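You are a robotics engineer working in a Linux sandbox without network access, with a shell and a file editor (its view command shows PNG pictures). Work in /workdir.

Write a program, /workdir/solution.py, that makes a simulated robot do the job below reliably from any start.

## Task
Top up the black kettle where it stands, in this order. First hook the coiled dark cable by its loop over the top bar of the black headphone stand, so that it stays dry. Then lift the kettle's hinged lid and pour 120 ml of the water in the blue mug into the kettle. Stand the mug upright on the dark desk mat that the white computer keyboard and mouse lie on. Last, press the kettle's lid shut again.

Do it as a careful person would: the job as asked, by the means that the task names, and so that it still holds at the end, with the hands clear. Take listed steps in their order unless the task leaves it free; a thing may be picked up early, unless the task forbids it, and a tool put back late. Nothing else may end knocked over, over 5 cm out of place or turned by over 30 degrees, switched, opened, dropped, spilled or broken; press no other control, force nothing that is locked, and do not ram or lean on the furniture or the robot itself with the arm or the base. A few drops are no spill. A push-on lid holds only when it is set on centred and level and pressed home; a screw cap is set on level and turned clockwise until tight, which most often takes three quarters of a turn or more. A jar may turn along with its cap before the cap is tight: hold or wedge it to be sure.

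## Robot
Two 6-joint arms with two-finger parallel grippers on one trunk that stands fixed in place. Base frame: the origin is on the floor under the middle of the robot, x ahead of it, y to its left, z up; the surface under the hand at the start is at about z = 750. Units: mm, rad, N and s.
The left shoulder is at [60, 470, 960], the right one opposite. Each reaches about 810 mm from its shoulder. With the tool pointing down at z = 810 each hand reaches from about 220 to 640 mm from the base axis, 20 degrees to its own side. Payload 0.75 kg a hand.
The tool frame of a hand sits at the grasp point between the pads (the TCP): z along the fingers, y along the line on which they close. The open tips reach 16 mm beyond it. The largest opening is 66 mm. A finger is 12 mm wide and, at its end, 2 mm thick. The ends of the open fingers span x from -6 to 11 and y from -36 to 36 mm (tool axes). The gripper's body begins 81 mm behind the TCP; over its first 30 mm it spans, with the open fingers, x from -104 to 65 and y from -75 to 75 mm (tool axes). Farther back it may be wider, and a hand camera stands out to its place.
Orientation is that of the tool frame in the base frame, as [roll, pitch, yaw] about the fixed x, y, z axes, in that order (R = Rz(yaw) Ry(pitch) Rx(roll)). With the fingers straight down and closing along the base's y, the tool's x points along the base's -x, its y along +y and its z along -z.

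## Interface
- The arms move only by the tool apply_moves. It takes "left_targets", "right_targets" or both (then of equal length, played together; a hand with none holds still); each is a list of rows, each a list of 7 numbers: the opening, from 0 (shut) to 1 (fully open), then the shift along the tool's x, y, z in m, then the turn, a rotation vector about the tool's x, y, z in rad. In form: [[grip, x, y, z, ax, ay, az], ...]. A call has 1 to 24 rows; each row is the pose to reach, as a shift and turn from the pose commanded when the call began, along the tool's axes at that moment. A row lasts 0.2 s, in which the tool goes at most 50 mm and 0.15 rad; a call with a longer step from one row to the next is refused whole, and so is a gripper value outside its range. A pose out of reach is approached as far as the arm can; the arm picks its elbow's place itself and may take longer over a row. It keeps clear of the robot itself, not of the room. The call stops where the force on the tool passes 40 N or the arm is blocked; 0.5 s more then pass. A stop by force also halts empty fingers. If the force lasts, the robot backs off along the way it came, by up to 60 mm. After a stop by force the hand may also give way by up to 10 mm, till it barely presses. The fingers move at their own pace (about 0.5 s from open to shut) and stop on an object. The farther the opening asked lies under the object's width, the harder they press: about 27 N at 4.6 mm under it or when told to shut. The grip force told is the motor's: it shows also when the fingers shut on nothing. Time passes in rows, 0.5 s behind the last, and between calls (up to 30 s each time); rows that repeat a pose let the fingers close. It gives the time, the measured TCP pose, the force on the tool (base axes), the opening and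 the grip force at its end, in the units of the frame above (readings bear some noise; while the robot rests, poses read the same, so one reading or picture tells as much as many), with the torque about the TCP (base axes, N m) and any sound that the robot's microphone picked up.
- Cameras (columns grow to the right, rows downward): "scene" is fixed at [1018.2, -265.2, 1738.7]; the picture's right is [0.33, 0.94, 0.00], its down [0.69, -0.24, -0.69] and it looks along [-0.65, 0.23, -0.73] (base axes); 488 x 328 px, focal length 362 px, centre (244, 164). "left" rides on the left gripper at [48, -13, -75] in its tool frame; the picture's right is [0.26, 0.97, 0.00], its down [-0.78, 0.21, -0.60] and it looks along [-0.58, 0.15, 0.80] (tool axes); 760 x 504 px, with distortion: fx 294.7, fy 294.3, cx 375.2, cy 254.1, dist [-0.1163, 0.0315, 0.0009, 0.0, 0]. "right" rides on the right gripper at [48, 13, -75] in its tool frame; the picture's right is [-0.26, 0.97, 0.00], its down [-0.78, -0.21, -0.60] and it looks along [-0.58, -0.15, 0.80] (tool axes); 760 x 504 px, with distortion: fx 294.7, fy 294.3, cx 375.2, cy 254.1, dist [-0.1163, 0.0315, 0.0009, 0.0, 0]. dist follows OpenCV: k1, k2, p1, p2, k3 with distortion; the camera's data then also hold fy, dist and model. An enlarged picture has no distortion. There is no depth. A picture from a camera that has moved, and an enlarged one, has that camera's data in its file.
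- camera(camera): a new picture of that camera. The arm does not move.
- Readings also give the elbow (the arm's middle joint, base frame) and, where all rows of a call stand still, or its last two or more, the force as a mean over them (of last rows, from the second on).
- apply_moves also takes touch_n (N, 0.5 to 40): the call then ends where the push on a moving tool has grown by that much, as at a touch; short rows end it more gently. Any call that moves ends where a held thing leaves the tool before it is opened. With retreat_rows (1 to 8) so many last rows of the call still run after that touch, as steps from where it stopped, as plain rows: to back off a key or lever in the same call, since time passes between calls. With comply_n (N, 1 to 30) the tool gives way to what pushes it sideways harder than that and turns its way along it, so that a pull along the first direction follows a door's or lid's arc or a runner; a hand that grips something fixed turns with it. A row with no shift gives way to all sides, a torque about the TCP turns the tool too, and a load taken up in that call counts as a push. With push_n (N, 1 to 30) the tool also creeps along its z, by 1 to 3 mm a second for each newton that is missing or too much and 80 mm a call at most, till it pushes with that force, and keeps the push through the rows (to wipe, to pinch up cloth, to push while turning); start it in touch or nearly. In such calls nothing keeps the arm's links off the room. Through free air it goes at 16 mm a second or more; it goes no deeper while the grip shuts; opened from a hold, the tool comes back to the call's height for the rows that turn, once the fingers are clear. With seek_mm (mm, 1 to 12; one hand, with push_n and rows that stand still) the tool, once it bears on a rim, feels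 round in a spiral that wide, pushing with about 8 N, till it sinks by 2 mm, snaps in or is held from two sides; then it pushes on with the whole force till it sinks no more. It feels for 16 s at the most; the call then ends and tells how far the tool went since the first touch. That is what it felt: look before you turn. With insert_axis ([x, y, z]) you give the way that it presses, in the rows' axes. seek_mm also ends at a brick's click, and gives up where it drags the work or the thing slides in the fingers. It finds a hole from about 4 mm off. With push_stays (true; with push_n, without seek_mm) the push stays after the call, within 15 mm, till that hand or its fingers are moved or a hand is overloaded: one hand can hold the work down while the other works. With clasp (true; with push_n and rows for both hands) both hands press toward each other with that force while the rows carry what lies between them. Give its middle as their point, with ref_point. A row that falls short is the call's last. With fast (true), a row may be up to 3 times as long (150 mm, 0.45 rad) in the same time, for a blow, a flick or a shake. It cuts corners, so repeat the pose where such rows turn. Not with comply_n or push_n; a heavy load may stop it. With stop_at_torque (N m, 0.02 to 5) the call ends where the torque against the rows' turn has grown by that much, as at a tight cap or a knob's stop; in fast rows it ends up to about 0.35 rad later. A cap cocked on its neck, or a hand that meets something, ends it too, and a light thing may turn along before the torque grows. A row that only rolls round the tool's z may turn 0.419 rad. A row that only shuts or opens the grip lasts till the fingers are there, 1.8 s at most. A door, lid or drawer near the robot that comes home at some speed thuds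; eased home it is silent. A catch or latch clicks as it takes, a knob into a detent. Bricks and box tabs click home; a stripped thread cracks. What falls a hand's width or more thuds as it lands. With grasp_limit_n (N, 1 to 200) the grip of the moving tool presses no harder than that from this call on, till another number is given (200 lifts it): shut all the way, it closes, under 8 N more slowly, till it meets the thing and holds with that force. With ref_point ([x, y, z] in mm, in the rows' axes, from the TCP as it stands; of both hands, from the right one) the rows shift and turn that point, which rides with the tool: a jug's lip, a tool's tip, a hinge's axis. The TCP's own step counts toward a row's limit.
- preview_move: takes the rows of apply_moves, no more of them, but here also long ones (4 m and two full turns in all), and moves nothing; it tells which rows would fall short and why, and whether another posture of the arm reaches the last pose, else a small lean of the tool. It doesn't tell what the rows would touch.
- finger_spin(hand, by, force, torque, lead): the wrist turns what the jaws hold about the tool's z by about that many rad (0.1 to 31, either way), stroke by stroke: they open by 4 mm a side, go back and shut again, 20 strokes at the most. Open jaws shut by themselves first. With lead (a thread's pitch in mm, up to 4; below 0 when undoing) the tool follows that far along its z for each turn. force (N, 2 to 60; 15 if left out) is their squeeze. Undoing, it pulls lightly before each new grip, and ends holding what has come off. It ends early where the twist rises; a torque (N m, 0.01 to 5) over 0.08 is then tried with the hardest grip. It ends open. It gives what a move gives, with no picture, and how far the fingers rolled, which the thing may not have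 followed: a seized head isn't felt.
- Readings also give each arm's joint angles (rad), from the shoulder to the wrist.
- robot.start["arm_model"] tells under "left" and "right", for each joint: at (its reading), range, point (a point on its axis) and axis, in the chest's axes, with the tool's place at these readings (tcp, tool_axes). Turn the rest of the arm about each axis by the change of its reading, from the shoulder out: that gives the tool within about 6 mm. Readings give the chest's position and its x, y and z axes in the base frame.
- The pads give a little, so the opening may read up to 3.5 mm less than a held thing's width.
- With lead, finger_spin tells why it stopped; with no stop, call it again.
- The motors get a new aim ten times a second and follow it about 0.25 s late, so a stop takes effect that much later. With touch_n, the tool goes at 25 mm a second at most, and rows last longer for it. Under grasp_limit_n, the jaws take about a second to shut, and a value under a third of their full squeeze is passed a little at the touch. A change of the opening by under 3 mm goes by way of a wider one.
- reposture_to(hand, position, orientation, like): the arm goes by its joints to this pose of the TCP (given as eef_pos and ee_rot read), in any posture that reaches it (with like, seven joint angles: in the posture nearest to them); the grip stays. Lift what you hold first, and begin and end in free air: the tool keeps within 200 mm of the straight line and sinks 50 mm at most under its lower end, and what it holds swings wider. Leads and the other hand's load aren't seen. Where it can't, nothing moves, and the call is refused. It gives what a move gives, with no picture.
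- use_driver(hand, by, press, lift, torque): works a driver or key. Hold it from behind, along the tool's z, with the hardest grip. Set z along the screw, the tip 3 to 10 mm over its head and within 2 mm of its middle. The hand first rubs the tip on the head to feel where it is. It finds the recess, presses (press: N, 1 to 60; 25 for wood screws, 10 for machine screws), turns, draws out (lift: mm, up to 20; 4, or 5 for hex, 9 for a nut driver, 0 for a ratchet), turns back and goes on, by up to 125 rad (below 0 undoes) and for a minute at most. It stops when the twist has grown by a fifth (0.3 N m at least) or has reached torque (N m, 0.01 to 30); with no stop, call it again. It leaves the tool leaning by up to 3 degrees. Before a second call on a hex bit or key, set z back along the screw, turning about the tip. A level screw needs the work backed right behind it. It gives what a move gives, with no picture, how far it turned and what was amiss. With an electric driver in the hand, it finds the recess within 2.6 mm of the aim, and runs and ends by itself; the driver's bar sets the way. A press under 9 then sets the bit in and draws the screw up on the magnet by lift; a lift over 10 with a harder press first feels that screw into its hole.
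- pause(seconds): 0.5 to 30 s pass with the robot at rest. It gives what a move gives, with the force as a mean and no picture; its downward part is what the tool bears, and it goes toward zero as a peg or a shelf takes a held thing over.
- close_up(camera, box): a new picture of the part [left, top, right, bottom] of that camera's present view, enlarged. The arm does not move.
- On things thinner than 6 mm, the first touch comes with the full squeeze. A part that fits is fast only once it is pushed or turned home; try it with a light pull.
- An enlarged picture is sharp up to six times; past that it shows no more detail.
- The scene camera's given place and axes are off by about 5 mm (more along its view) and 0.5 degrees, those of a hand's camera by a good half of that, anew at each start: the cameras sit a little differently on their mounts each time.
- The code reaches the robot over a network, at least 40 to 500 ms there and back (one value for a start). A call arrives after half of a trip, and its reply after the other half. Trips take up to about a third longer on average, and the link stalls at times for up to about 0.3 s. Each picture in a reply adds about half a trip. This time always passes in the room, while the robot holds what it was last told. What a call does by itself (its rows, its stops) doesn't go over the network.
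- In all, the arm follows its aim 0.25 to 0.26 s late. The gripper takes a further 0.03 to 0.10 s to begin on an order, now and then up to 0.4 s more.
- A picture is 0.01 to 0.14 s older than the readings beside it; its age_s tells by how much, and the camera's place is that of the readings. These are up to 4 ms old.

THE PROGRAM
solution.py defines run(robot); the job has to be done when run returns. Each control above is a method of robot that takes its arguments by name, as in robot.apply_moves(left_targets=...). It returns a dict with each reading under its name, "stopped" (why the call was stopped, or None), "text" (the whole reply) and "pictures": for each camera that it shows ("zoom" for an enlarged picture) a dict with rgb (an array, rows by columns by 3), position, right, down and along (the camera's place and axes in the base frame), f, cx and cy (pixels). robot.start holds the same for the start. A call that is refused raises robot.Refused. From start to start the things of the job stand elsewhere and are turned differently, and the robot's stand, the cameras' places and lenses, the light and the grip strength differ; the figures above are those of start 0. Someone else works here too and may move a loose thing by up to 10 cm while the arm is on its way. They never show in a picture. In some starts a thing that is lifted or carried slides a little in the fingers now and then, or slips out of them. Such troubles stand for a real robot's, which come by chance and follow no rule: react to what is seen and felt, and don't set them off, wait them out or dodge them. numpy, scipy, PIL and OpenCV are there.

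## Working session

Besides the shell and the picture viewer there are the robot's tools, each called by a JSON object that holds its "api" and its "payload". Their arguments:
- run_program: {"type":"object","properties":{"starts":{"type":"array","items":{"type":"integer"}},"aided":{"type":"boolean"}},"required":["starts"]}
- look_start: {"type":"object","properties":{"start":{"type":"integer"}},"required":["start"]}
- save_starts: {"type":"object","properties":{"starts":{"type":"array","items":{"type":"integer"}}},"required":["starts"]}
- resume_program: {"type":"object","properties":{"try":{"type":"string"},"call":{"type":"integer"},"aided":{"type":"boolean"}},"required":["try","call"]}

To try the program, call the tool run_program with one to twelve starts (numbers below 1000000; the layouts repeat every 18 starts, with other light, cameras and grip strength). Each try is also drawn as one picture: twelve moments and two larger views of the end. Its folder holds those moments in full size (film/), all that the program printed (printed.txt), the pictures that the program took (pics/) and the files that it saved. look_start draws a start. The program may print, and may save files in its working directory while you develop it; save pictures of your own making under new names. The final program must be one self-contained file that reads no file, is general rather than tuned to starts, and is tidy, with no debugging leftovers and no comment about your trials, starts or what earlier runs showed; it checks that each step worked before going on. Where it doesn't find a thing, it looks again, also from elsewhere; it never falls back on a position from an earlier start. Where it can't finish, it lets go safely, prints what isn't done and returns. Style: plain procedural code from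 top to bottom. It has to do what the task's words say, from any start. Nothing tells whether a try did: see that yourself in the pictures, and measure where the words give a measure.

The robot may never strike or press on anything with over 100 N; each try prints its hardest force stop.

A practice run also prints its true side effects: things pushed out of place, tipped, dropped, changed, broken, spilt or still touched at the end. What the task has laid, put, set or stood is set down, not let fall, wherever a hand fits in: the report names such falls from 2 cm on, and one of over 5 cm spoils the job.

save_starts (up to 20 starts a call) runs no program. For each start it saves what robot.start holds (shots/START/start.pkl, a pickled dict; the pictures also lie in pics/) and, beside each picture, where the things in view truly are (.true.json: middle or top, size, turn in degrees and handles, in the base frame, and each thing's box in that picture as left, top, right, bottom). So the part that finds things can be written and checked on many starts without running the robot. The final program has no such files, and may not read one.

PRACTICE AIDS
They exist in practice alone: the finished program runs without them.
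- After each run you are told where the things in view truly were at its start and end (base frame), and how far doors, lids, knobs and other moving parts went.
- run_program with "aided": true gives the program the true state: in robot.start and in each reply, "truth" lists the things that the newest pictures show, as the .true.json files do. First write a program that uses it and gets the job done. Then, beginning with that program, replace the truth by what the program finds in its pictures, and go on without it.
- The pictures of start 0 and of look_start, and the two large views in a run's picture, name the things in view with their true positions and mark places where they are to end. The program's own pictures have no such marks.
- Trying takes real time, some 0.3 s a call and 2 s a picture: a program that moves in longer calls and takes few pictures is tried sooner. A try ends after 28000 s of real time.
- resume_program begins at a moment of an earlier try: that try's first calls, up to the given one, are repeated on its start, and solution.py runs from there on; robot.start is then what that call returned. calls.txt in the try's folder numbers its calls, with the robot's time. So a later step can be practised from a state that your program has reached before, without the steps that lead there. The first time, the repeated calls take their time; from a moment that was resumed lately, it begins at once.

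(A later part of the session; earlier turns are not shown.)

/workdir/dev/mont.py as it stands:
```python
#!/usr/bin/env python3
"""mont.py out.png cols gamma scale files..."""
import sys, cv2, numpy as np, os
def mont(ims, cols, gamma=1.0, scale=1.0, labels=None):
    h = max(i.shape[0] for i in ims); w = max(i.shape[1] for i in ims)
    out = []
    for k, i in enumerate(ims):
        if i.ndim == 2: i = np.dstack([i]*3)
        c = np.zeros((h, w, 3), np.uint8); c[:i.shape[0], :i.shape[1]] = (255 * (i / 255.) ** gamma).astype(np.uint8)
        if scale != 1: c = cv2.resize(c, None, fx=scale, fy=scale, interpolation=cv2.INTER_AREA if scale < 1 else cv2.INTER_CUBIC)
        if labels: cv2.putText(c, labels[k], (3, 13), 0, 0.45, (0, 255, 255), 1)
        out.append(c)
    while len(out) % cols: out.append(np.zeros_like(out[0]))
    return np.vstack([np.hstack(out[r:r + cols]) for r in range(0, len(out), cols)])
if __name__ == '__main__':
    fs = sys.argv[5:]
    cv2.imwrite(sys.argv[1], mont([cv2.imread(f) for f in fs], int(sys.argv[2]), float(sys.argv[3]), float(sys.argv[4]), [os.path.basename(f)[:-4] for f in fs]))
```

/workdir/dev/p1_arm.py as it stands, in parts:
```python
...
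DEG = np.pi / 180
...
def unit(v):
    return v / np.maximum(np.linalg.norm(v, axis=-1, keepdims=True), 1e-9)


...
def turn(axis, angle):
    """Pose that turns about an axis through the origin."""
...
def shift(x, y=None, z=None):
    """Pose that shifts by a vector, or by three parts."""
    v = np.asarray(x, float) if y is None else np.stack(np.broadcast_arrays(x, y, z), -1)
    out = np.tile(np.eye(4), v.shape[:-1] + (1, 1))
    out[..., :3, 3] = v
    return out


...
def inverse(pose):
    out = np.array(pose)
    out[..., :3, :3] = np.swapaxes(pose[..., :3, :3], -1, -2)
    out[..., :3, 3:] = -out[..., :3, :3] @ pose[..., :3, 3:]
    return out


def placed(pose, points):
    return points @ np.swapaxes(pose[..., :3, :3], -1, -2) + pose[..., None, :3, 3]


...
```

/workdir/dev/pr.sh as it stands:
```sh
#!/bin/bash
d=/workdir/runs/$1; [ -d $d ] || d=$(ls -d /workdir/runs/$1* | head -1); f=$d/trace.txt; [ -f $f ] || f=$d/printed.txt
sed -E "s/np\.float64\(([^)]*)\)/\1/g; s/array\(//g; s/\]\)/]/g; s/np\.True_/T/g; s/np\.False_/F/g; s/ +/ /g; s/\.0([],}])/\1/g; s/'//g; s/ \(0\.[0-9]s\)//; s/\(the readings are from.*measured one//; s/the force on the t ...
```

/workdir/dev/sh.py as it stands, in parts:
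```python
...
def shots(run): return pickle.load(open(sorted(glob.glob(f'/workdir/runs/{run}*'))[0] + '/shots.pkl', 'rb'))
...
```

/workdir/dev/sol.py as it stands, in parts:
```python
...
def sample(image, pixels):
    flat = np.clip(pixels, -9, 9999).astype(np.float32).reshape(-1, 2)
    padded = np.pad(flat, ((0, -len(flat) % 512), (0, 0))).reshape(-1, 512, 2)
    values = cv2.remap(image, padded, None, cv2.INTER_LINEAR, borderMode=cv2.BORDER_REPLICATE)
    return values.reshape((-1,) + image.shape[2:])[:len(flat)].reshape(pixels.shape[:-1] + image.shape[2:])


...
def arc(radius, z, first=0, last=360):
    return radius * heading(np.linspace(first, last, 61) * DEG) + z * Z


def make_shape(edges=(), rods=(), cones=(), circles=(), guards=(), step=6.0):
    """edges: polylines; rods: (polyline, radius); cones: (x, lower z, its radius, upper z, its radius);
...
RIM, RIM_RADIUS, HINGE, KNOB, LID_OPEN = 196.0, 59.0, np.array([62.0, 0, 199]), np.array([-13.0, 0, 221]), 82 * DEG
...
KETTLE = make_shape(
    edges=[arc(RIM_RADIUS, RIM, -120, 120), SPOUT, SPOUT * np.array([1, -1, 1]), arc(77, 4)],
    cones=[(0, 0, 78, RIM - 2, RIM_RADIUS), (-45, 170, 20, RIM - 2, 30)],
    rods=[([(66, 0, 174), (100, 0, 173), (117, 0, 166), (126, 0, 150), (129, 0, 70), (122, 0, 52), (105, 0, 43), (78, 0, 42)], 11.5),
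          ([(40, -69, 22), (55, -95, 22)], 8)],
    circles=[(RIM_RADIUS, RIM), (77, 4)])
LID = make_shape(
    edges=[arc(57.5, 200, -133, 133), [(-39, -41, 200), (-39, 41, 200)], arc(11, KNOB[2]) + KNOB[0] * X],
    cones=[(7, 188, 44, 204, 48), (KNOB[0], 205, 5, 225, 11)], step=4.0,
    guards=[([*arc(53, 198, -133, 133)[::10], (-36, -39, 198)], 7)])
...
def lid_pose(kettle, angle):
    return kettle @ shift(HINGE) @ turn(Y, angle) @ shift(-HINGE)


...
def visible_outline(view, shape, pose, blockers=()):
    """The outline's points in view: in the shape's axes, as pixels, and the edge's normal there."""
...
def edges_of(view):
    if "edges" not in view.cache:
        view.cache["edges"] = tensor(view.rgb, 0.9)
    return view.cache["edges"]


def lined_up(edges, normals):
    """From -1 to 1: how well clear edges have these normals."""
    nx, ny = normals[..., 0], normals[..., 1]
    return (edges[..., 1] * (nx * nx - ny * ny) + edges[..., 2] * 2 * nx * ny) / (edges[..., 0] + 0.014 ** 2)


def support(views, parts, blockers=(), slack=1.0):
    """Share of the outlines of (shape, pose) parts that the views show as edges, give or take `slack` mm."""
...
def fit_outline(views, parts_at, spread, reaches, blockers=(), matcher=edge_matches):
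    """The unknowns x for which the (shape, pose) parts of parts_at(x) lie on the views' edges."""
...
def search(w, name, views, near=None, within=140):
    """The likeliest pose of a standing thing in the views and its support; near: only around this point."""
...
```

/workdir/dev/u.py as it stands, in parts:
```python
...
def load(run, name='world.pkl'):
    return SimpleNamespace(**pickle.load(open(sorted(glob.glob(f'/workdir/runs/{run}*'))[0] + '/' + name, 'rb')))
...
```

```bash
cd /workdir/dev; cat sh.py u.py t69.py; python3 sh.py 025_start35 96 126 129
```

```text
#!/usr/bin/env python3
"""sh.py run call... : the program's views with the things drawn in"""
from u import *
def shots(run): return pickle.load(open(sorted(glob.glob(f'/workdir/runs/{run}*'))[0] + '/shots.pkl', 'rb'))
def drawn(v, later=None, gamma=0.6):
    src = later or v
    parts = []
    held = [l[0] for l in src.loads.values() if l]
    for n, p in src.things.items():
        if n not in held: parts.append((SHAPES[n], p))
    if 'kettle' in src.things: parts.append((LID, lid_pose(src.things['kettle'], src.lid)))
    if v.camera != 'scene' and src.loads[v.camera]: parts.append((SHAPES[src.loads[v.camera][0]], v.tool @ src.loads[v.camera][1]))
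    im = (255 * (v.rgb / 255.) ** gamma).astype(np.uint8)
    for shape, pose in parts:
        for u_, v_ in visible_outline(v, shape, pose)[1]: im[int(round(v_)), int(round(u_))] = (0, 255, 0)
    return im
if __name__ == '__main__':
    S = shots(sys.argv[1]); calls = list(map(int, sys.argv[2:]))
    ims = [drawn(v, S[min(k + 1, len(S) - 1)] if os.environ.get('LATER') else None) for k, v in enumerate(S) if v.call in calls]
    n = len(ims)
    show(ims, 2 if n <= 4 else 3, 1.0, 1.0 if n <= 4 else 0.72, labels=[str(v.call) for v in S if v.call in calls])
import pickle, sys, os, glob, time, json
from sol import *
from mont import mont
np.set_printoptions(suppress=True, linewidth=200, precision=2)
def load(run, name='world.pkl'):
    return SimpleNamespace(**pickle.load(open(sorted(glob.glob(f'/workdir/runs/{run}*'))[0] + '/' + name, 'rb')))
def show(ims, cols=2, gamma=0.6, scale=1.0, name='m', labels=None):
    cv2.imwrite(f'/workdir/pics/{name}.png', mont([np.clip(i, 0, 255).astype(np.uint8)[..., ::-1] if i.ndim == 3 else np.clip(i, 0, 255).astype(np.uint8) for i in ims], cols, gamma, scale, labels))
def dots(view, pts, colour=(0, 255, 0), im=None, r=0):
    im = view.rgb.copy() if im is None else im
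    px, seen = project(view, np.reshape(pts, (-1, 3)))
    for u, v in px[seen]:
        if r: cv2.circle(im, (int(round(u)), int(round(v))), r, colour, -1)
        else: im[int(round(v)), int(round(u))] = colour
    return im
def plane(view, origin, a, b, ra, rb, res=0.4, tick=20, gamma=0.55):
    """picture on the plane origin + s*a + t*b; s to the right, t up"""
    s = np.arange(ra[0], ra[1], res); t = np.arange(rb[1], rb[0], -res)
    P = origin + s[None, :, None] * a + t[:, None, None] * b
    px, seen = project(view, P)
    im = (255 * (sample(view.rgb, px) / 255.) ** gamma * seen[..., None]).astype(np.uint8)
    ov = im.copy()
    for v in range(int(np.ceil(ra[0] / tick)) * tick, int(ra[1]), tick):
        x = int(round((v - ra[0]) / res)); cv2.line(ov, (x, 0), (x, len(t)), (0, 255, 255), 1); cv2.putText(im, str(v), (x + 1, len(t) - 3), 0, 0.35, (255, 255, 0), 1)
    for v in range(int(np.ceil(rb[0] / tick)) * tick, int(rb[1]), tick):
        y = int(round((rb[1] - v) / res)); cv2.line(ov, (0, y), (len(s), y), (0, 255, 255), 1); cv2.putText(im, str(v), (1, y - 2), 0, 0.35, (255, 255, 0), 1)
    return cv2.addWeighted(im, 0.8, ov, 0.2, 0)
def true_poses(tr):
    out = {}
    def at(p, yaw): return shift(p[0], p[1], DESK) @ turn(Z, yaw * DEG)
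    if 'kettle' in tr:
        out['kettle'] = at(tr['kettle']['centre'], tr['kettle']['yaw']) @ shift(-31.5, 0, 0)
    if 'mug' in tr:
        out['mug'] = at(tr['mug']['centre'], tr['mug']['yaw'])
    if 'coiled cable' in tr:
        out['cable'] = at(tr['coiled cable']['centre'], tr['coiled cable']['yaw'])
    if 'headphone stand top' in tr:
        out['stand'] = at(tr['headphone stand top']['top'], tr['headphone stand top']['yaw'] - 90)
    return out
def draw(view, parts, blockers=(), gamma=0.6, colour=(0, 255, 0)):
    im = (255 * (view.rgb / 255.) ** gamma).astype(np.uint8)
    for shape, pose in parts:
        for u, v in visible_outline(view, shape, pose, blockers)[1]: cv2.circle(im, (int(round(u)), int(round(v))), 1, colour, -1)
    return im
def xyyaw(p): return np.array([p[0, 3], p[1, 3], np.arctan2(p[1, 0], p[0, 0]) / DEG])
OFF = {'kettle': 0, 'mug': -19, 'stand': -10.5, 'cable': -22}
def truth_of(tr): return {k: p @ shift(OFF[k], 0, 0) for k, p in true_poses(tr).items()}
def at_shot(run, ckpt, call):
    """world as it was at one of the program's pictures"""
    w = load(run, ckpt + '.pkl')
    S = pickle.load(open(sorted(glob.glob(f'/workdir/runs/{run}*'))[0] + '/shots.pkl', 'rb'))
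    L = pickle.load(open(sorted(glob.glob(f'/workdir/runs/{run}*'))[0] + '/log.pkl', 'rb'))
    v = next(v for v in S if v.call == call)
    w.things, w.lid = dict(v.things), v.lid
    for h, arm in w.arms.items():
        arm.load = v.loads[h] and SimpleNamespace(name=v.loads[h][0], pose=v.loads[h][1])
        if arm.load: arm.opening = 0
    for e in L[:call + 1]: note(w, e[2])
    return w, v
def run_dir(run): return (glob.glob(f'/workdir/runs/{run}') or sorted(glob.glob(f'/workdir/runs/{run}*')))[0]
def each_shot(run):
    """(w, view, next view's things, log) at each of a run's pictures"""
    d = run_dir(run)
    ck = [c for c in ('fail', 'shut_lid', 'open_lid', 'hang_cable', 'find_things') if os.path.exists(f'{d}/{c}.pkl')][0]
    w = SimpleNamespace(**pickle.load(open(f'{d}/{ck}.pkl', 'rb')))
    S = pickle.load(open(d + '/shots.pkl', 'rb')); L = pickle.load(open(d + '/log.pkl', 'rb'))
    at = 0
    for k, v in enumerate(S):
        for e in L[at:v.call + 1]: note(w, e[2])
        at = v.call
        w.things, w.lid = dict(v.things), v.lid
        for h, arm in w.arms.items():
            arm.load = v.loads[h] and SimpleNamespace(name=v.loads[h][0], pose=v.loads[h][1])
        v.screen = np.vstack([in_the_way(arm, v.camera) for arm in w.arms.values()])
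        yield w, v, S[min(k + 1, len(S) - 1)], L
from u import *
ims = []; lab = []
for a in sys.argv[1:]:
    run, c = a.split(':')
    v = next(v for v in pickle.load(open(run_dir(run) + '/shots.pkl', 'rb')) if v.call == int(c))
    ims.append(cv2.resize(v.rgb, (488, 328), interpolation=cv2.INTER_AREA)); lab.append(a); print(a, v.pose[:3, 3].round())
show(ims, 3, 0.7, labels=lab)
```

View /workdir/pics/m.png

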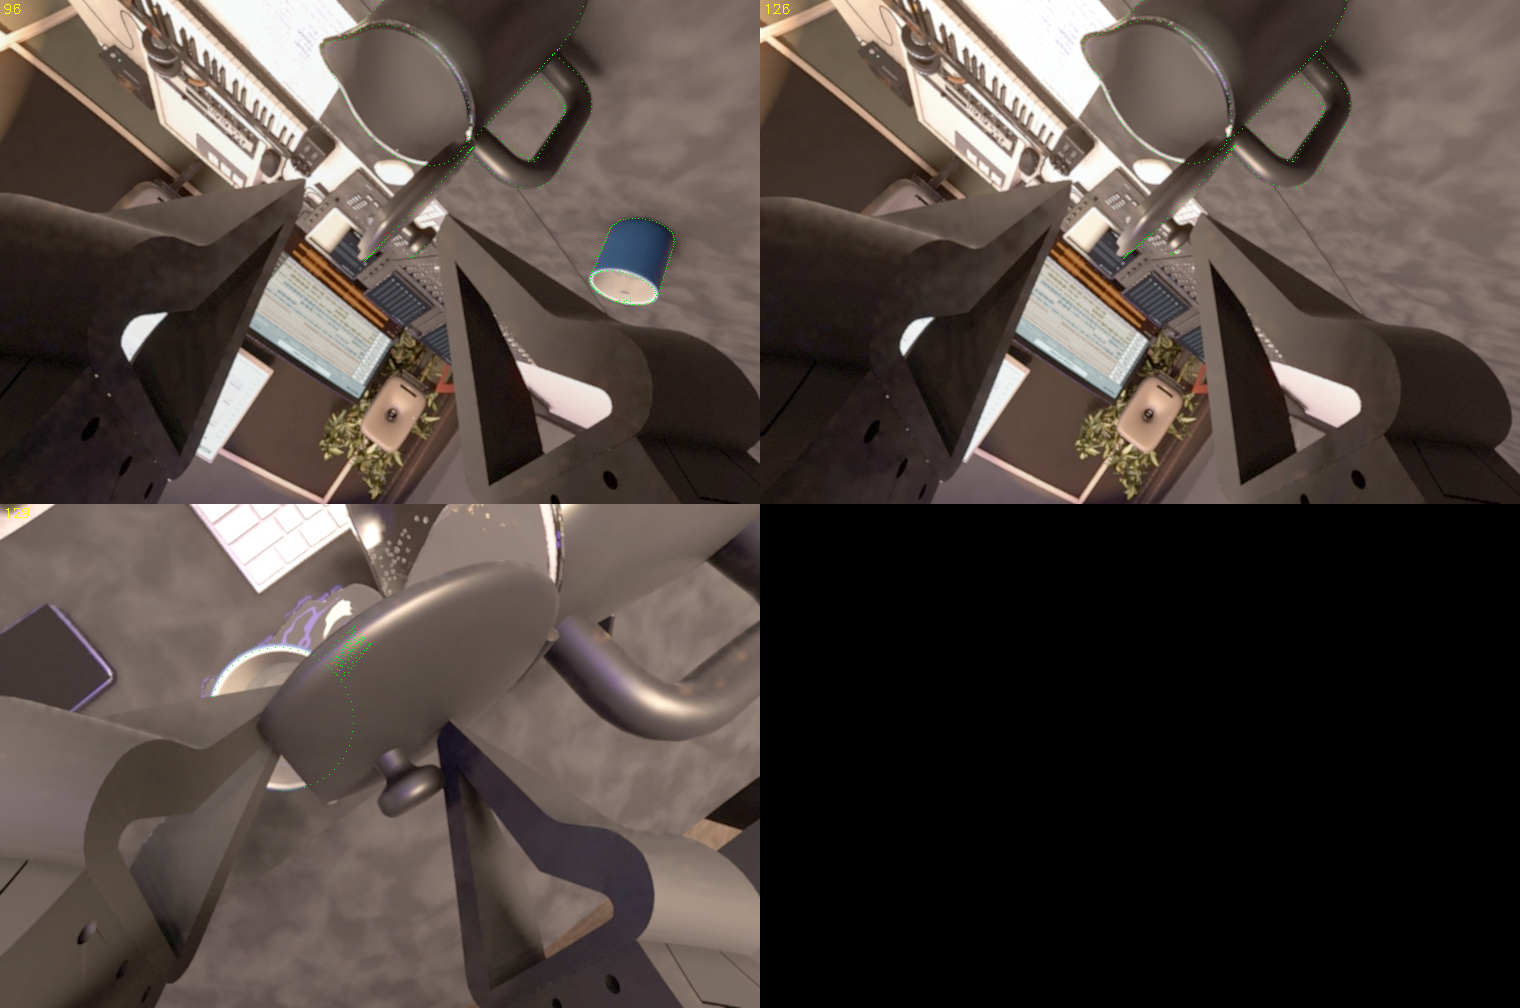

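```bash
cd /workdir/dev; ./pr.sh 025_start25 | grep -v -E "fit_mug|refit|travel|watch" | awk '/top_up/ {f=1} f' | head -150
```

```text
== top_up
 [86] confirm mug -> (True 0.67 [312.4 221.4 0.69] 752.4 {[332 223 797] 0 t0})
 [87] water_level -> [56.5 0.65]
 [87] gauge left -> 186.8
 [87] settings right -> (-inf [0. 0. 0.])
 [87] pourings 150 left -> (-1.86 [136.  -95.7 105. ]) (2.4s)
 [87] settings left -> (-0 [651.9 519.9  -160. ])
 [87] settings left -> (-1.86 [440.0 194.2 80. ])
 [87] settings left -> (-0 [651.9 519.9  -160. ])
 [87] pourings 150 right -> (-1.38 [232.  -52.2 105. ]) (2.5s)
 [87] settings right -> (-1.01 [302.4 -72.9 140. ])
 [87] settings left -> (-3.35 [302.4 -72.9 -20. ])
 [90] fit_kettle -> (True 0.59 [442.6 0.39 174.3] -3.2 {[390 6 1006] now: 82})
 [93] confirm mug -> (True 0.57 [313.2  220.5 0.03] 752.1 {[332 223 797] 0 t0})
 [94] glide 10 left -> ([-1.16 -0.28 1.12] F [3 -0.7 5.7] w 44.1)
 [95] confirm mug -> (True 0.56 [312.9  220.9 -0.3 ] 751.8 {[332 223 797] 0 t0})
 [96] glide 10 left -> ([0.33 0.56 0.25] F [1.5 -2 6] w 44.1)
 [97] grip 0 left -> 6.8
 [98] glide 4 left -> ([1.06 0.78 -6.61] F [3.3 -1.8 -13.6] w 6.5)
 [100] seat_mug left -> (True 1.3 [6. 34. -12.] [0.46 0.02 -0.89] w 6.5 bend 91 F 14 {[331 223 809] 3 t1})
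 [101] glide 8 left -> ([-0.68 1.15 -1.86] F [0.8 -0.7 -15.4] w 6.5)
 [103] seat_mug left -> (True 0.4 [6. 34. -12.] [0.46 0.02 -0.89] w 6.5 bend 88 F 15 {[330 225 847] 3 t1})
CHECKPOINT take_mug call 103
 [103] pourings 400 left -> (-0.46 [208.  94.2 80. ])
 [110] seat_mug left -> (True 25.1 [6. 33. -12.] [0.46 0.  -0.89] w 6.5 bend 63 F 3 {[496 116 994] 141 t26})
 [111] fit_kettle -> (True 0.62 [444.1 2.08 175.7] 0.1 {[390 6 1006] now: 82})
 [113] fit_kettle -> (True 0.52 [442.5  -4.78 175.0] 81.5 {[390 6 1006] now: 82})
 [114] pourings 400 left -> (-2.56 [144.  91.7 105. ])
 [130] seat_mug left -> (True 46.8 [5. 35. -9.] [0.3  0.02 -0.95] w 5.1 bend 48 F 21 {[513 -15 1036] 48 t47})
 [131] fit_kettle -> (True 0.68 [443.7 2.59 175.7] -0.6 {[390 6 1006] now: 82})
 [133] fit_kettle -> (True 0.58 [440.1 -3.04 174.1] 79.8 {[390 6 1006] now: 82})
 [134] pourings 400 left -> (-3.1 [136.  134.8 105. ])
 [141] seat_mug left -> (True 42.6 [5. 35. -9.] [0.3  0.02 -0.95] w 5.1 bend 42 F 19 {[505 -15 1048] 53 t43})
 [142] fit_kettle -> (True 0.67 [444.1 1.82 175.0] 84.7 {[390 6 1006] now: 82})
 [142] over_kettle left -> True (6.2s)
 [142] sweep_to_keep 186.8 126.8 0.720032125486108 -> 63.2
 [143] glide 5 left -> ([-1.04 0.13 1.65] F [-20 18.2 -12.9] w 5.1)
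 STOP call 145 stopped in row 9 (left hand): force at 40 N 
 [147] glide 30 left -> ([1.08 3.34 2.76] F [-20.6 18.2 -12.9] w 4.5)
CHECKPOINT pour call 147
 [147] settings left -> (-0.04 [630.6 460.3 140. ])
 [156] seat_mug left -> (True 10.9 [3. 36. -4.] [0.11 0.02 -0.99] w 3.7 bend 64 F 20 {[621 462 849] -167 t11})
 [157] glide 8 left -> ([2.45 1.25 9.13] F [-19.1 -1 -3.1] w 3.9)
 [159] seat_mug left -> (True 1.3 [3. 36. -4.] [0.11 0.02 -0.99] w 3.9 bend 56 F 19 {[618 459 823] -167 t1})
 [160] glide 2.5 left -> ([1.02 1.24 8.15] F [-8 0.3 5.4] w 3.6)
 [161] grip 44.0 left -> 43.5
 [162] glide 8 left -> ([1.9  0.74 2.43] F [1.1 -0.4 -8.6] w 43.5)
CHECKPOINT set_mug call 162
 [164] confirm mug -> (True 0.47 [633.  460.4 142.4] 755.9 {[616 459 800] -167 t0})
 [165] water_level -> [39.7 0.53]
 [165] gauge left -> 124.6
 [165] settings right -> (-inf [0. 0. 0.])
 [165] pourings 150 left -> (-1.73 [136.  -95.7 105. ]) (3.5s)
 [165] settings left -> (-0 [651.9 519.9  -160. ])
 [165] settings left -> (-1.73 [306.8 137.0 40. ])
 [165] settings left -> (-0 [651.9 519.9  -160. ])
 [165] pourings 150 right -> (-1.31 [232.  -72.2 105. ]) (2.9s)
 [165] settings right -> (-1.11 [302.4 -72.9 140. ])
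 [165] settings left -> (-3.51 [302.4 -72.9 -60. ])
 [168] fit_kettle -> (True 0.58 [442.1 1.47 174.2] -1.5 {[390 6 1006] now: 81.9})
 [172] confirm mug -> (True 0.44 [633.9 460.8 143.6] 756.7 {[616 459 800] -167 t0})
 [173] glide 10 left -> ([-1.24 1.03 -0.82] F [3.6 1 5.8] w 43.5)
 [174] confirm mug -> (True 0.44 [633.2 460.5 141.2] 755.6 {[616 459 800] -167 t0})
 [175] glide 10 left -> ([-0.89 0.39 -0.87] F [3.2 -0.3 4.1] w 43.5)
 [176] grip 0 left -> 7.0
 [177] glide 4 left -> ([-3.71 -0.18 -14.1] F [9.5 0.1 -13.2] w 5.9)
 [179] seat_mug left -> (True 4.1 [5. 35. -8.] [0.39 -0.  -0.92] w 5.9 bend 63 F 16 {[616 456 802] -162 t3})
 [180] glide 8 left -> ([-1.2  -1.37 -5.67] F [1.5 1.3 -14.2] w 5.8)
 [182] seat_mug left -> (True 0.5 [5. 36. -8.] [0.39 -0.  -0.92] w 5.8 bend 57 F 14 {[613 455 838] -162 t3})
CHECKPOINT take_mug call 182
 [182] pourings 400 left -> (-0.69 [200.  66.7 80. ])
 [191] seat_mug left -> (True 26.4 [6. 35. -10.] [0.41 0.  -0.91] w 5.9 bend 61 F 26 {[549 125 927] -148 t27})
 [192] fit_kettle -> (True 0.49 [444.1 2.27 178.3] 82.8 {[390 6 1006] now: 81.9})
 [192] pourings 400 left -> (-2.49 [136.  66.9 105. ])
 [212] seat_mug left -> (True 41.5 [7. 35. -10.] [0.37 -0.02 -0.93] w 5.3 bend 48 F 9 {[484 -19 1028] 127 t42})
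 [213] fit_kettle -> (True 0.69 [443.7 2.92 175.8] -1 {[390 6 1006] now: 81.9})
 [215] fit_kettle -> (True 0.47 [442.0 0.69 175.3 ] 78.2 {[390 6 1006] now: 81.9})
 [216] over_kettle left -> True (5.3s)
 [216] sweep_to_keep 124.6 66.8 0.720032125486108 -> 75.2
CHECKPOINT pour call 216
 [216] settings left -> (-0.03 [650.6 459.9 -140. ])
 [225] seat_mug left -> (True 5.7 [5. 34. -10.] [0.29 -0.02 -0.96] w 4.6 bend 61 F 4 {[649 448 858] -105 t5})
 [226] glide 8 left -> ([-0.47 0.28 1.57] F [-19.7 0.6 -2.8] w 4.6)
 [228] seat_mug left -> (True 0.4 [5. 34. -9.] [0.28 -0.02 -0.96] w 4.6 bend 58 F 20 {[647 444 814] -106 t2})
 [229] glide 2.5 left -> ([0.79 0.8  7.18] F [1.4 -0.4 9.9] w 4.6)
 [230] grip 44.0 left -> 44.0
 [231] glide 8 left -> ([2.42 -0.  1.02] F [4.7 -0.2 -7.7] w 44.0)
CHECKPOINT set_mug call 231
 [233] confirm mug -> (True 0.52 [651.9 459.0 -110.9 ] 756 {[648 444 800] -105 t0})
 [234] water_level -> [40.2 0.42]
 [234] gauge left -> 126.6
 [234] settings right -> (-inf [0. 0. 0.])
 [234] pourings 150 left -> (-2.18 [136.  -95.7 105. ]) (3.1s)
 [234] settings left -> (-0 [651.9 519.9  -160. ])
 [234] settings left -> (-2.18 [306.8 137.0 40. ])
 [234] settings left -> (-0 [651.9 519.9  -160. ])
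 [234] pourings 150 right -> (-1.68 [232.  -52.2 105. ]) (2.9s)
 [234] settings right -> (-1.08 [302.4 -72.9 140. ])
 [234] settings left -> (-3.8 [302.4 -72.9 -60. ])
 [237] fit_kettle -> (True 0.58 [441.7 1.37 174.2] -3.5 {[390 6 1006] now: 81.9})
 [239] confirm mug -> (True 0.6 [651.1 459.4 -104.7 ] 756.4 {[648 444 800] -105 t0})
 [240] glide 10 left -> ([0.03 0.26 3.5 ] F [3.3 0 4.9] w 44.0)
 [241] confirm mug -> (True 0.59 [651.6 459.0 -105.6] 755.4 {[648 444 800] -105 t0})
 [242] glide 10 left -> ([-0.01 -1.15 0.78] F [2.9 -1.3 5.5] w 44.0)
 [243] grip 0 left -> 7.2
 [244] glide 4 left -> ([-2.98 0.36 -13.1 ] F [0.4 0.5 -13.8] w 7.1)
 [246] seat_mug left -> (True 2.6 [6. 33. -16.] [0.44 0.01 -0.9 ] w 7.1 bend 57 F 14 {[645 446 804] -105 t3})
 [247] glide 8 left -> ([-0.82 -0.17 -5.47] F [1.8 -1.1 -14.3] w 7.1)
 [249] seat_mug left -> (True 0.8 [5. 33. -15.] [0.44 0.01 -0.9 ] w 7.1 bend 55 F 14 {[647 443 839] -104 t2})
CHECKPOINT take_mug call 249
 [249] pourings 400 left -> (-0.48 [200.  53.1 80. ])
 [253] seat_mug left -> (True 25.8 [5. 35. -10.] [0.45 0.01 -0.89] w 6.9 bend 61 F 26 {[575 170 948] 178 t26})
 [254] fit_kettle -> (True 0.59 [445.2 1.74 176.7] 82.8 {[390 6 1006] now: 81.9})
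 [254] pourings 400 left -> (-2.44 [144.  53.7 105. ])
 [273] seat_mug left -> (True 41.1 [8. 35. -10.] [0.34 -0.07 -0.94] w 4.7 bend 48 F 3 {[493 -9 1035] 88 t41})
 [274] fit_kettle -> (True 0.66 [443.9 3.2  175.6] -0.9 {[390 6 1006] now: 81.8})
 [276] fit_kettle -> (True 0.44 [441.8 0.9  174.3] 78.1 {[390 6 1006] now: 81.8})
 [277] pourings 400 left -> (-2.77 [136.  51.0 105. ])
 [285] seat_mug left -> (True 40.9 [9. 35. -10.] [0.33 -0.09 -0.94] w 4.8 bend 41 F 15 {[495 -12 1041] 77 t41})
 [286] fit_kettle -> (True 0.66 [444.5  2.36 174.8] 84.8 {[390 6 1006] now: 81.8})
 [286] over_kettle left -> True (3.4s)
 [286] sweep_to_keep 126.6 66.8 0.720032125486108 -> 75.3
CHECKPOINT pour call 286
 [286] settings left -> (-0.04 [630.6 460.3 -120. ])
 [293] seat_mug left -> (True 5.1 [6. 35. -7.] [0.25 -0.09 -0.97] w 4.4 bend 64 F 19 {[620 454 856] -134 t5})
 [294] glide 8 left -> ([-0.05 0.1  1.15] F [-22.3 0.6 -3.9] w 4.4)
 [296] seat_mug left -> (True 0.5 [6. 35. -7.] [0.25 -0.08 -0.97] w 4.4 bend 61 F 23 {[618 451 818] -133 t3})
 [297] glide 2.5 left -> ([-0.08 0.67 6.72] F [-5.9 -0.1 8.8] w 4.3)
 [298] grip 44.0 left -> 44.2
 [299] glide 8 left -> ([2.14 -0.5  0.02] F [2.6 -0.7 -7.7] w 44.2)
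CHECKPOINT set_mug call 299
 [301] confirm mug -> (True 0.55 [627.8 462.4 -134.2 ] 755.4 {[616 452 800] -134 t0})
 [302] water_level -> [41.0 0.34]
 [302] gauge left -> 129.5
 [302] settings right -> (-inf [0. 0. 0.])
 [302] pourings 150 left -> (-1.72 [136.  84.2 105. ]) (2.8s)
 [302] settings left -> (-0 [651.9 519.9  -160. ])
 [302] settings left -> (-1.72 [440.0 194.2 80. ])
 [302] settings left -> (-0 [651.9 519.9  -160. ])
 [302] pourings 150 right -> (-1.31 [232.  127.7 105. ]) (2.9s)
 [302] settings right -> (-1.09 [302.4 -72.9 140. ])
 [302] settings left -> (-3.46 [302.4 -72.9 -80. ])
 [305] fit_kettle -> (True 0.59 [442.1  1.72 174.1] -1.4 {[390 6 1006] now: 81.8})
 [307] confirm mug -> (True 0.62 [627.6 462.5 -133.7 ] 755.5 {[616 452 800] -134 t0})
 [308] glide 10 left -> ([-1.67 2.86 3.21] F [3.2 -0.2 5.4] w 44.2)
 [309] confirm mug -> (True 0.58 [627.6 462.3 -133.4] 755.1 {[616 452 800] -134 t0})
 [310] glide 10 left -> ([0.07 0.13 -0.66] F [-0.7 -0.2 4.1] w 44.2)
 [311] grip 0 left -> 7.2
 [312] glide 4 left -> ([-1.97 -1.14 -11.9 ] F [0 -0.9 -14] w 6.5)
 [314] seat_mug left -> (True 5.7 [8. 35. -13.] [0.55 -0.01 -0.84] w 6.5 bend 59 F 14 {[615 453 804] -132 t3})
```

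```bash
cd /workdir/dev; ls ../runs | tr '\n' ' '; cat > t71.py <<'EOF'
from u import *
import re
data = []
for d in sorted(glob.glob('/workdir/runs/02[0-9]_*')) + sorted(glob.glob('/workdir/runs/01[5-9]_*')):
    if not os.path.exists(d + '/trace.txt') or not os.path.exists(d + '/shots.pkl'): continue
    lines = [l for l in open(d + '/trace.txt') if 'fit_kettle' in l and '->' in l]
    calls = {int(re.search(r'\[(\d+)\]', l).group(1)): l for l in lines}
    if not calls: continue
    try: S = pickle.load(open(d + '/shots.pkl', 'rb'))
    except Exception as e: print(d, e); continue
    for v in S:
        if v.call in calls and 'kettle' in v.things:
            m = re.search(r"'now': ([-\d.]+)", calls[v.call])
            if m:
                if not hasattr(v, 'screen'): v.screen = np.zeros((0, 4))
                data.append((os.path.basename(d), v, float(m.group(1))))
print(len(data), sum(t > 45 for _, _, t in data))
pickle.dump(data, open('/tmp/lid.pkl', 'wb'))
EOF
python3 t71.py; ls -la /tmp/lid.pkl
```

```text
002_start0 003_start4 003_start7 004_start0 004_start15 005_start0 006_start0 007_start0 008_start0 009_start0 010_start0 011_start0 012_start0 013_start2 014_start2 015_start2 016_start2 017_start0 017_start17 017_start7 018_start17 019_start17 020_start17 021_start7 022_start7 023_start0 023_start1 023_start11 023_start17 023_start3 023_start5 024_start0 024_start10 024_start12 024_start13 024_start14 024_start6 024_start8 024_start9 025_start19 025_start20 025_start21 025_start22 025_start25 025_start33 025_start34 025_start35 161 142
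-rw-r--r-- 1 agent agent 136109864 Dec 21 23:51 /tmp/lid.pkl
```

```bash
cd /workdir/dev; cat > t72.py <<'EOF'
from u import *
data = pickle.load(open('/tmp/lid.pkl', 'rb'))
KNOBS = make_shape(edges=[arc(11, KNOB[2]) + KNOB[0] * X], cones=[(KNOB[0], 205, 5, 225, 11)], step=2.0)
def counts(view, shape, pose, blockers, slack):
    points, pixels, normals = visible_outline(view, shape, pose, blockers)
    if not len(points): return 0, 0
    size = slack * view.f / np.linalg.norm(placed(pose, points) - view.pose[:3, 3], axis=1)
    across = pixels[:, None] + (size[:, None] * np.linspace(-1, 1, 5))[..., None] * normals[:, None]
    return (np.maximum(lined_up(sample(edges_of(view), across), normals[:, None]), 0) ** 3).max(1).sum(), len(points)
for run, v, true in data:
    k = v.things['kettle']
    x = fit_outline([v], lambda x: [(KETTLE, shift(x[:3]) @ k @ turn(Z, x[3]))], [8, 8, 2, 0.1], (7, 4, 2.5, 1.5))
    k = shift(x[:3]) @ k @ turn(Z, x[3])
    body = [(KETTLE, k)]
    eye = placed(inverse(k), v.pose[None, :3, 3])[0] - [0, 0, RIM]
    op = max(counts(v, LID, lid_pose(k, a * DEG), body, 2) for a in (78, 80, 82, 84))
    sh = counts(v, LID, lid_pose(k, 0), body, 2)
    kn = counts(v, KNOBS, lid_pose(k, 0), body, 2)
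    print(run, v.call, v.camera, 'true', round(true), 'bearing %4.0f el %3.0f d %4.0f' % (np.arctan2(eye[1], eye[0]) / DEG, np.arcsin(unit(eye)[2]) / DEG, np.linalg.norm(eye)),
          'body %.2f' % support([v], body, (), 1.5), 'open %.2f/%d' % (op[0] / (op[1] + 30), op[1]), 'shut %.2f/%d' % (sh[0] / (sh[1] + 30), sh[1]), 'knob %.2f/%d' % (kn[0] / (kn[1] + 1), kn[1]), '<<<' if (op[0] / (op[1] + 30) > sh[0] / (sh[1] + 30)) != (true > 45) else '')
    v.cache = {}
EOF
python3 t72.py > /tmp/o.txt; grep -c . /tmp/o.txt; grep '<<<' /tmp/o.txt; echo; grep -v 'true [78]' /tmp/o.txt; echo; grep 'true [78]' /tmp/o.txt | grep -v '<<<' | awk 'NR%4==0'
```

```text
161
024_start0 112 right true 82 bearing  105 el  55 d  253 body 0.56 open 0.39/45 shut 0.41/98 knob 0.02/28 <<<
024_start13 76 right true 82 bearing  -70 el  55 d  254 body 0.61 open 0.43/45 shut 0.43/96 knob 0.07/27 <<<
024_start6 86 left true 82 bearing  -72 el  54 d  257 body 0.55 open 0.31/69 shut 0.34/96 knob 0.00/27 <<<
024_start6 103 scene true 82 bearing -142 el  51 d  996 body 0.50 open 0.14/20 shut 0.24/64 knob 0.04/28 <<<
024_start6 119 scene true 82 bearing -138 el  51 d  996 body 0.68 open 0.09/7 shut 0.39/28 knob 0.00/0 <<<
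024_start6 126 scene true 82 bearing -138 el  51 d  996 body 0.66 open 0.21/14 shut 0.43/28 knob 0.00/0 <<<
024_start6 137 scene true 82 bearing -139 el  51 d  996 body 0.65 open 0.29/21 shut 0.34/51 knob 0.00/0 <<<
024_start9 126 scene true 82 bearing  140 el  42 d  965 body 0.61 open 0.06/24 shut 0.36/102 knob 0.10/27 <<<
025_start22 79 right true 82 bearing  -93 el  68 d  259 body 0.46 open 0.43/57 shut 0.49/101 knob 0.08/35 <<<
025_start25 90 left true 82 bearing  -86 el  41 d  247 body 0.57 open 0.44/48 shut 0.45/96 knob 0.04/26 <<<
025_start25 111 scene true 82 bearing -100 el  44 d  994 body 0.54 open 0.16/8 shut 0.30/36 knob 0.00/0 <<<
025_start25 113 right true 82 bearing   67 el  56 d  252 body 0.47 open 0.30/71 shut 0.36/96 knob 0.01/28 <<<
025_start25 131 scene true 82 bearing -100 el  44 d  993 body 0.66 open 0.33/28 shut 0.49/50 knob 0.00/0 <<<
025_start25 213 scene true 82 bearing -100 el  43 d  993 body 0.68 open 0.32/28 shut 0.47/50 knob 0.00/0 <<<
025_start25 237 left true 82 bearing  -84 el  54 d  251 body 0.59 open 0.42/34 shut 0.42/91 knob 0.00/27 <<<
025_start25 274 scene true 82 bearing -100 el  43 d  992 body 0.67 open 0.35/34 shut 0.41/53 knob 0.00/0 <<<
025_start25 305 left true 82 bearing  -84 el  55 d  248 body 0.59 open 0.40/33 shut 0.45/92 knob 0.00/27 <<<
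025_start33 75 right true 82 bearing  -93 el  55 d  251 body 0.62 open 0.45/59 shut 0.48/97 knob 0.01/27 <<<
025_start34 89 left true 82 bearing  -76 el  68 d  256 body 0.44 open 0.38/58 shut 0.40/94 knob 0.09/34 <<<
025_start34 115 left true 82 bearing -105 el  67 d  256 body 0.34 open 0.42/56 shut 0.45/98 knob 0.02/35 <<<
025_start34 128 left true 82 bearing -106 el  67 d  257 body 0.37 open 0.45/56 shut 0.46/98 knob 0.00/35 <<<
025_start35 126 left true 82 bearing   78 el  41 d  246 body 0.64 open 0.42/62 shut 0.45/95 knob 0.03/26 <<<

020_start17 77 left true 0 bearing  -12 el  66 d  256 body 0.59 open 0.13/73 shut 0.56/85 knob 0.89/30 
020_start17 87 right true 0 bearing -161 el  67 d  256 body 0.52 open 0.04/41 shut 0.64/98 knob 0.92/35 
024_start0 240 left true 0 bearing   18 el  39 d  247 body 0.57 open 0.30/97 shut 0.63/94 knob 0.72/27 
024_start10 155 left true 0 bearing  -69 el  68 d  261 body 0.49 open 0.25/51 shut 0.61/89 knob 0.92/32 
024_start12 166 left true 0 bearing   43 el  68 d  255 body 0.46 open 0.11/54 shut 0.59/85 knob 0.88/32 
024_start13 160 right true 0 bearing  -70 el  68 d  257 body 0.60 open 0.19/60 shut 0.64/85 knob 0.88/33 
024_start14 183 left true 0 bearing  -98 el  69 d  246 body 0.51 open 0.09/37 shut 0.59/99 knob 0.86/35 
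024_start6 185 right true 0 bearing   77 el  68 d  255 body 0.53 open 0.16/39 shut 0.65/88 knob 0.94/35 
024_start8 157 right true 0 bearing  -27 el  41 d  250 body 0.44 open 0.28/92 shut 0.50/93 knob 0.55/27 
024_start8 159 right true 0 bearing  -28 el  40 d  249 body 0.43 open 0.29/95 shut 0.51/93 knob 0.62/27 
024_start9 182 right true 0 bearing  -43 el  41 d  249 body 0.49 open 0.17/72 shut 0.52/94 knob 0.60/26 
025_start19 169 right true 0 bearing  -91 el  68 d  263 body 0.52 open 0.17/69 shut 0.58/88 knob 0.92/35 
025_start20 198 right true 0 bearing    8 el  69 d  255 body 0.52 open 0.06/64 shut 0.62/88 knob 0.87/32 
025_start21 147 right true 0 bearing  -87 el  55 d  261 body 0.59 open 0.18/40 shut 0.63/92 knob 0.75/28 
025_start22 161 right true 0 bearing    3 el  68 d  256 body 0.53 open 0.10/64 shut 0.65/87 knob 0.93/31 
025_start33 91 right true 0 bearing  -18 el  40 d  272 body 0.50 open 0.28/102 shut 0.55/94 knob 0.78/27 
025_start33 180 right true 0 bearing  -17 el  40 d  248 body 0.50 open 0.34/96 shut 0.54/94 knob 0.74/27 
025_start33 182 right true 0 bearing  -17 el  41 d  247 body 0.49 open 0.33/98 shut 0.55/94 knob 0.69/27 
025_start34 259 left true 0 bearing  -12 el  68 d  257 body 0.54 open 0.12/65 shut 0.59/86 knob 0.90/32 

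021_start7 6 left true 82 bearing  -25 el  41 d  241 body 0.37 open 0.61/93 shut 0.22/94 knob 0.02/26 
021_start7 39 scene true 82 bearing  122 el  53 d  931 body 0.55 open 0.45/74 shut 0.24/102 knob 0.03/28 
023_start11 95 left true 82 bearing -117 el  40 d  249 body 0.58 open 0.51/66 shut 0.33/101 knob 0.01/26 
023_start3 91 left true 75 bearing  120 el  56 d  243 body 0.51 open 0.45/73 shut 0.37/100 knob 0.02/28 
024_start0 135 scene true 82 bearing -123 el  53 d 1001 body 0.66 open 0.58/75 shut 0.44/102 knob 0.02/28 
024_start10 80 left true 82 bearing   21 el  42 d  254 body 0.41 open 0.64/101 shut 0.20/94 knob 0.03/26 
024_start10 111 right true 82 bearing   22 el  41 d  250 body 0.33 open 0.60/89 shut 0.20/94 knob 0.05/26 
024_start12 104 scene true 82 bearing  -30 el  48 d 1016 body 0.61 open 0.67/101 shut 0.41/96 knob 0.20/28 
024_start13 83 left true 82 bearing  140 el  55 d  248 body 0.49 open 0.59/72 shut 0.43/102 knob 0.03/28 
024_start13 118 scene true 82 bearing  -20 el  46 d 1354 body 0.62 open 0.64/102 shut 0.33/94 knob 0.11/28 
024_start14 109 scene true 82 bearing  136 el  40 d  957 body 0.60 open 0.54/75 shut 0.27/102 knob 0.00/27 
024_start14 134 scene true 82 bearing  136 el  40 d  955 body 0.63 open 0.53/64 shut 0.27/102 knob 0.06/27 
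024_start6 111 scene true 82 bearing -138 el  51 d  996 body 0.61 open 0.25/13 shut 0.24/33 knob 0.00/0 
024_start6 139 right true 82 bearing   18 el  41 d  250 body 0.42 open 0.59/93 shut 0.19/94 knob 0.05/27 
024_start8 111 scene true 82 bearing   93 el  46 d 1301 body 0.58 open 0.50/73 shut 0.41/98 knob 0.09/28 
024_start9 106 left true 82 bearing -162 el  55 d  252 body 0.52 open 0.62/58 shut 0.41/102 knob 0.00/28 
024_start9 146 scene true 82 bearing  141 el  42 d  965 body 0.56 open 0.59/82 shut 0.25/89 knob 0.10/21 
025_start19 93 left true 82 bearing -149 el  56 d  255 body 0.54 open 0.58/61 shut 0.39/103 knob 0.00/28 
025_start20 77 right true 82 bearing  -84 el  54 d  251 body 0.58 open 0.49/69 shut 0.42/96 knob 0.04/27 
025_start20 117 scene true 82 bearing   28 el  42 d 1026 body 0.55 open 0.53/102 shut 0.22/94 knob 0.12/27 
025_start21 76 right true 75 bearing  -87 el  55 d  258 body 0.59 open 0.44/53 shut 0.38/92 knob 0.06/28 
025_start21 113 scene true 75 bearing   -5 el  52 d 1002 body 0.62 open 0.60/102 shut 0.34/95 knob 0.08/28 
025_start22 121 scene true 82 bearing   19 el  33 d  968 body 0.57 open 0.64/104 shut 0.27/94 knob 0.10/26 
025_start25 168 left true 82 bearing  -84 el  54 d  250 body 0.59 open 0.42/34 shut 0.41/92 knob 0.00/27 
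025_start25 276 right true 82 bearing   37 el  41 d  244 body 0.35 open 0.52/81 shut 0.19/94 knob 0.09/27 
025_start33 114 left true 82 bearing -136 el  54 d  261 body 0.39 open 0.59/58 shut 0.36/102 knob 0.00/28 
025_start34 102 left true 82 bearing -104 el  67 d  256 body 0.35 open 0.42/57 shut 0.40/98 knob 0.03/35 
025_start34 163 scene true 82 bearing  121 el  36 d  936 body 0.61 open 0.53/60 shut 0.28/102 knob 0.28/27 
025_start34 215 scene true 82 bearing  121 el  36 d  935 body 0.69 open 0.55/63 shut 0.38/102 knob 0.04/27 
018_start17 6 left true 82 bearing   16 el  42 d  247 body 0.36 open 0.61/95 shut 0.17/94 knob 0.06/27 
```

```bash
cd /workdir/dev; cat ed.py; cat > t73.py <<'EOF'
from u import *
data = pickle.load(open('/tmp/lid.pkl', 'rb'))
CAP = make_shape(edges=[[(-39, -41, 200), (-39, 41, 200)], arc(11, KNOB[2]) + KNOB[0] * X], cones=[(KNOB[0], 205, 5, 225, 11)], step=2.0)
rows = []
for run, v, true in data:
    k = v.things['kettle']
    x = fit_outline([v], lambda x: [(KETTLE, shift(x[:3]) @ k @ turn(Z, x[3]))], [8, 8, 2, 0.1], (7, 4, 2.5))
    k = shift(x[:3]) @ k @ turn(Z, x[3])
    body = [(KETTLE, k)]
    A = np.arange(0, 86, 2)
    s = np.array([support([v], [(LID if a > 20 else CAP, lid_pose(k, a * DEG))], body, 2) for a in A])
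    near = np.abs(A - true) <= 8
    rows.append((s[near].max() - s[np.abs(A - true) > 16].max(), run, v.call, v.camera, true, A[s.argmax()], s[near].max(), s[np.abs(A - true) > 16].max(), A[np.abs(A - true) > 16][s[np.abs(A - true) > 16].argmax()]))
    v.cache = {}
for r in sorted(rows)[:32]: print('%.2f %s %d %s true %.0f best %d own %.2f other %.2f at %d' % r)
print('shut', [round(r[6], 2) for r in rows if r[4] < 5])
print('err', np.round(np.percentile([r[5] - r[4] for r in rows], [0, 2, 10, 50, 90, 98, 100])))
EOF
python3 t73.py
```

```text
def sub(f, a, b):
    s = open(f).read(); assert s.count(a) == 1, (f, a, s.count(a)); open(f, 'w').write(s.replace(a, b))
def func(f, name, new):
    import re
    s = open(f).read()
    m = re.search(rf'^def {name}\(.*?(?=^\S|\Z)', s[s.index(f'\ndef {name}(') + 1:].replace('def ', 'def ', 1), re.S | re.M)
    start = s.index(f'\ndef {name}(') + 1
    nxt = re.search(r'\n\n\n(?=\S)|\Z', s[start:])
    open(f, 'w').write(s[:start] + new.strip('\n') + (s[start + nxt.start():] or '\n'))
-0.14 024_start9 126 scene true 82 best 22 own 0.07 other 0.20 at 22
-0.08 024_start6 119 scene true 82 best 40 own 0.10 other 0.18 at 40
-0.04 025_start33 84 right true 82 best 18 own 0.18 other 0.22 at 18
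0.01 024_start6 111 scene true 82 best 78 own 0.25 other 0.23 at 34
0.02 024_start6 126 scene true 82 best 76 own 0.22 other 0.20 at 40
0.02 025_start25 192 scene true 82 best 82 own 0.21 other 0.19 at 18
0.03 024_start6 103 scene true 82 best 80 own 0.14 other 0.11 at 50
0.04 025_start33 180 right true -0 best 2 own 0.41 other 0.37 at 22
0.04 024_start8 159 right true -0 best 4 own 0.32 other 0.29 at 82
0.07 025_start33 182 right true -0 best 2 own 0.42 other 0.35 at 22
0.07 024_start9 182 right true -0 best 2 own 0.36 other 0.29 at 26
0.08 025_start25 111 scene true 82 best 82 own 0.16 other 0.08 at 0
0.08 024_start8 87 left true 82 best 80 own 0.37 other 0.29 at 44
0.08 024_start8 157 right true -0 best 4 own 0.36 other 0.28 at 22
0.10 025_start25 213 scene true 82 best 74 own 0.32 other 0.22 at 22
0.11 025_start25 131 scene true 82 best 82 own 0.33 other 0.22 at 22
0.11 020_start17 30 scene true 82 best 80 own 0.33 other 0.22 at 60
0.13 024_start0 240 left true -0 best 0 own 0.43 other 0.30 at 82
0.14 024_start6 137 scene true 82 best 80 own 0.29 other 0.15 at 22
0.14 024_start6 86 left true 82 best 76 own 0.31 other 0.17 at 64
0.14 024_start10 105 scene true 82 best 82 own 0.32 other 0.17 at 56
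0.15 025_start25 254 scene true 82 best 84 own 0.29 other 0.15 at 48
0.15 025_start33 91 right true -0 best 0 own 0.43 other 0.29 at 72
0.15 024_start0 112 right true 82 best 80 own 0.39 other 0.24 at 64
0.16 025_start25 305 left true 82 best 82 own 0.40 other 0.24 at 22
0.16 023_start3 83 right true 75 best 74 own 0.47 other 0.31 at 8
0.16 025_start34 192 left true 82 best 82 own 0.46 other 0.30 at 42
0.17 025_start33 148 scene true 82 best 84 own 0.51 other 0.35 at 16
0.17 025_start25 274 scene true 82 best 82 own 0.35 other 0.18 at 22
0.17 025_start25 168 left true 82 best 82 own 0.40 other 0.24 at 22
0.17 023_start3 91 left true 75 best 74 own 0.54 other 0.37 at 58
0.18 025_start25 113 right true 82 best 82 own 0.35 other 0.18 at 22
shut [np.float64(0.55), np.float64(0.62), np.float64(0.43), np.float64(0.57), np.float64(0.61), np.float64(0.63), np.float64(0.56), np.float64(0.63), np.float64(0.36), np.float64(0.32), np.float64(0.36), np.float64(0.62), np.float64(0.59), np.float64(0.59), np.float64(0.65), np.float64(0.43), np.float64(0.41), np.float64(0.42), np.float64(0.59)]
err [-64.  -7.  -2.   0.   2.   2.   4.]
```

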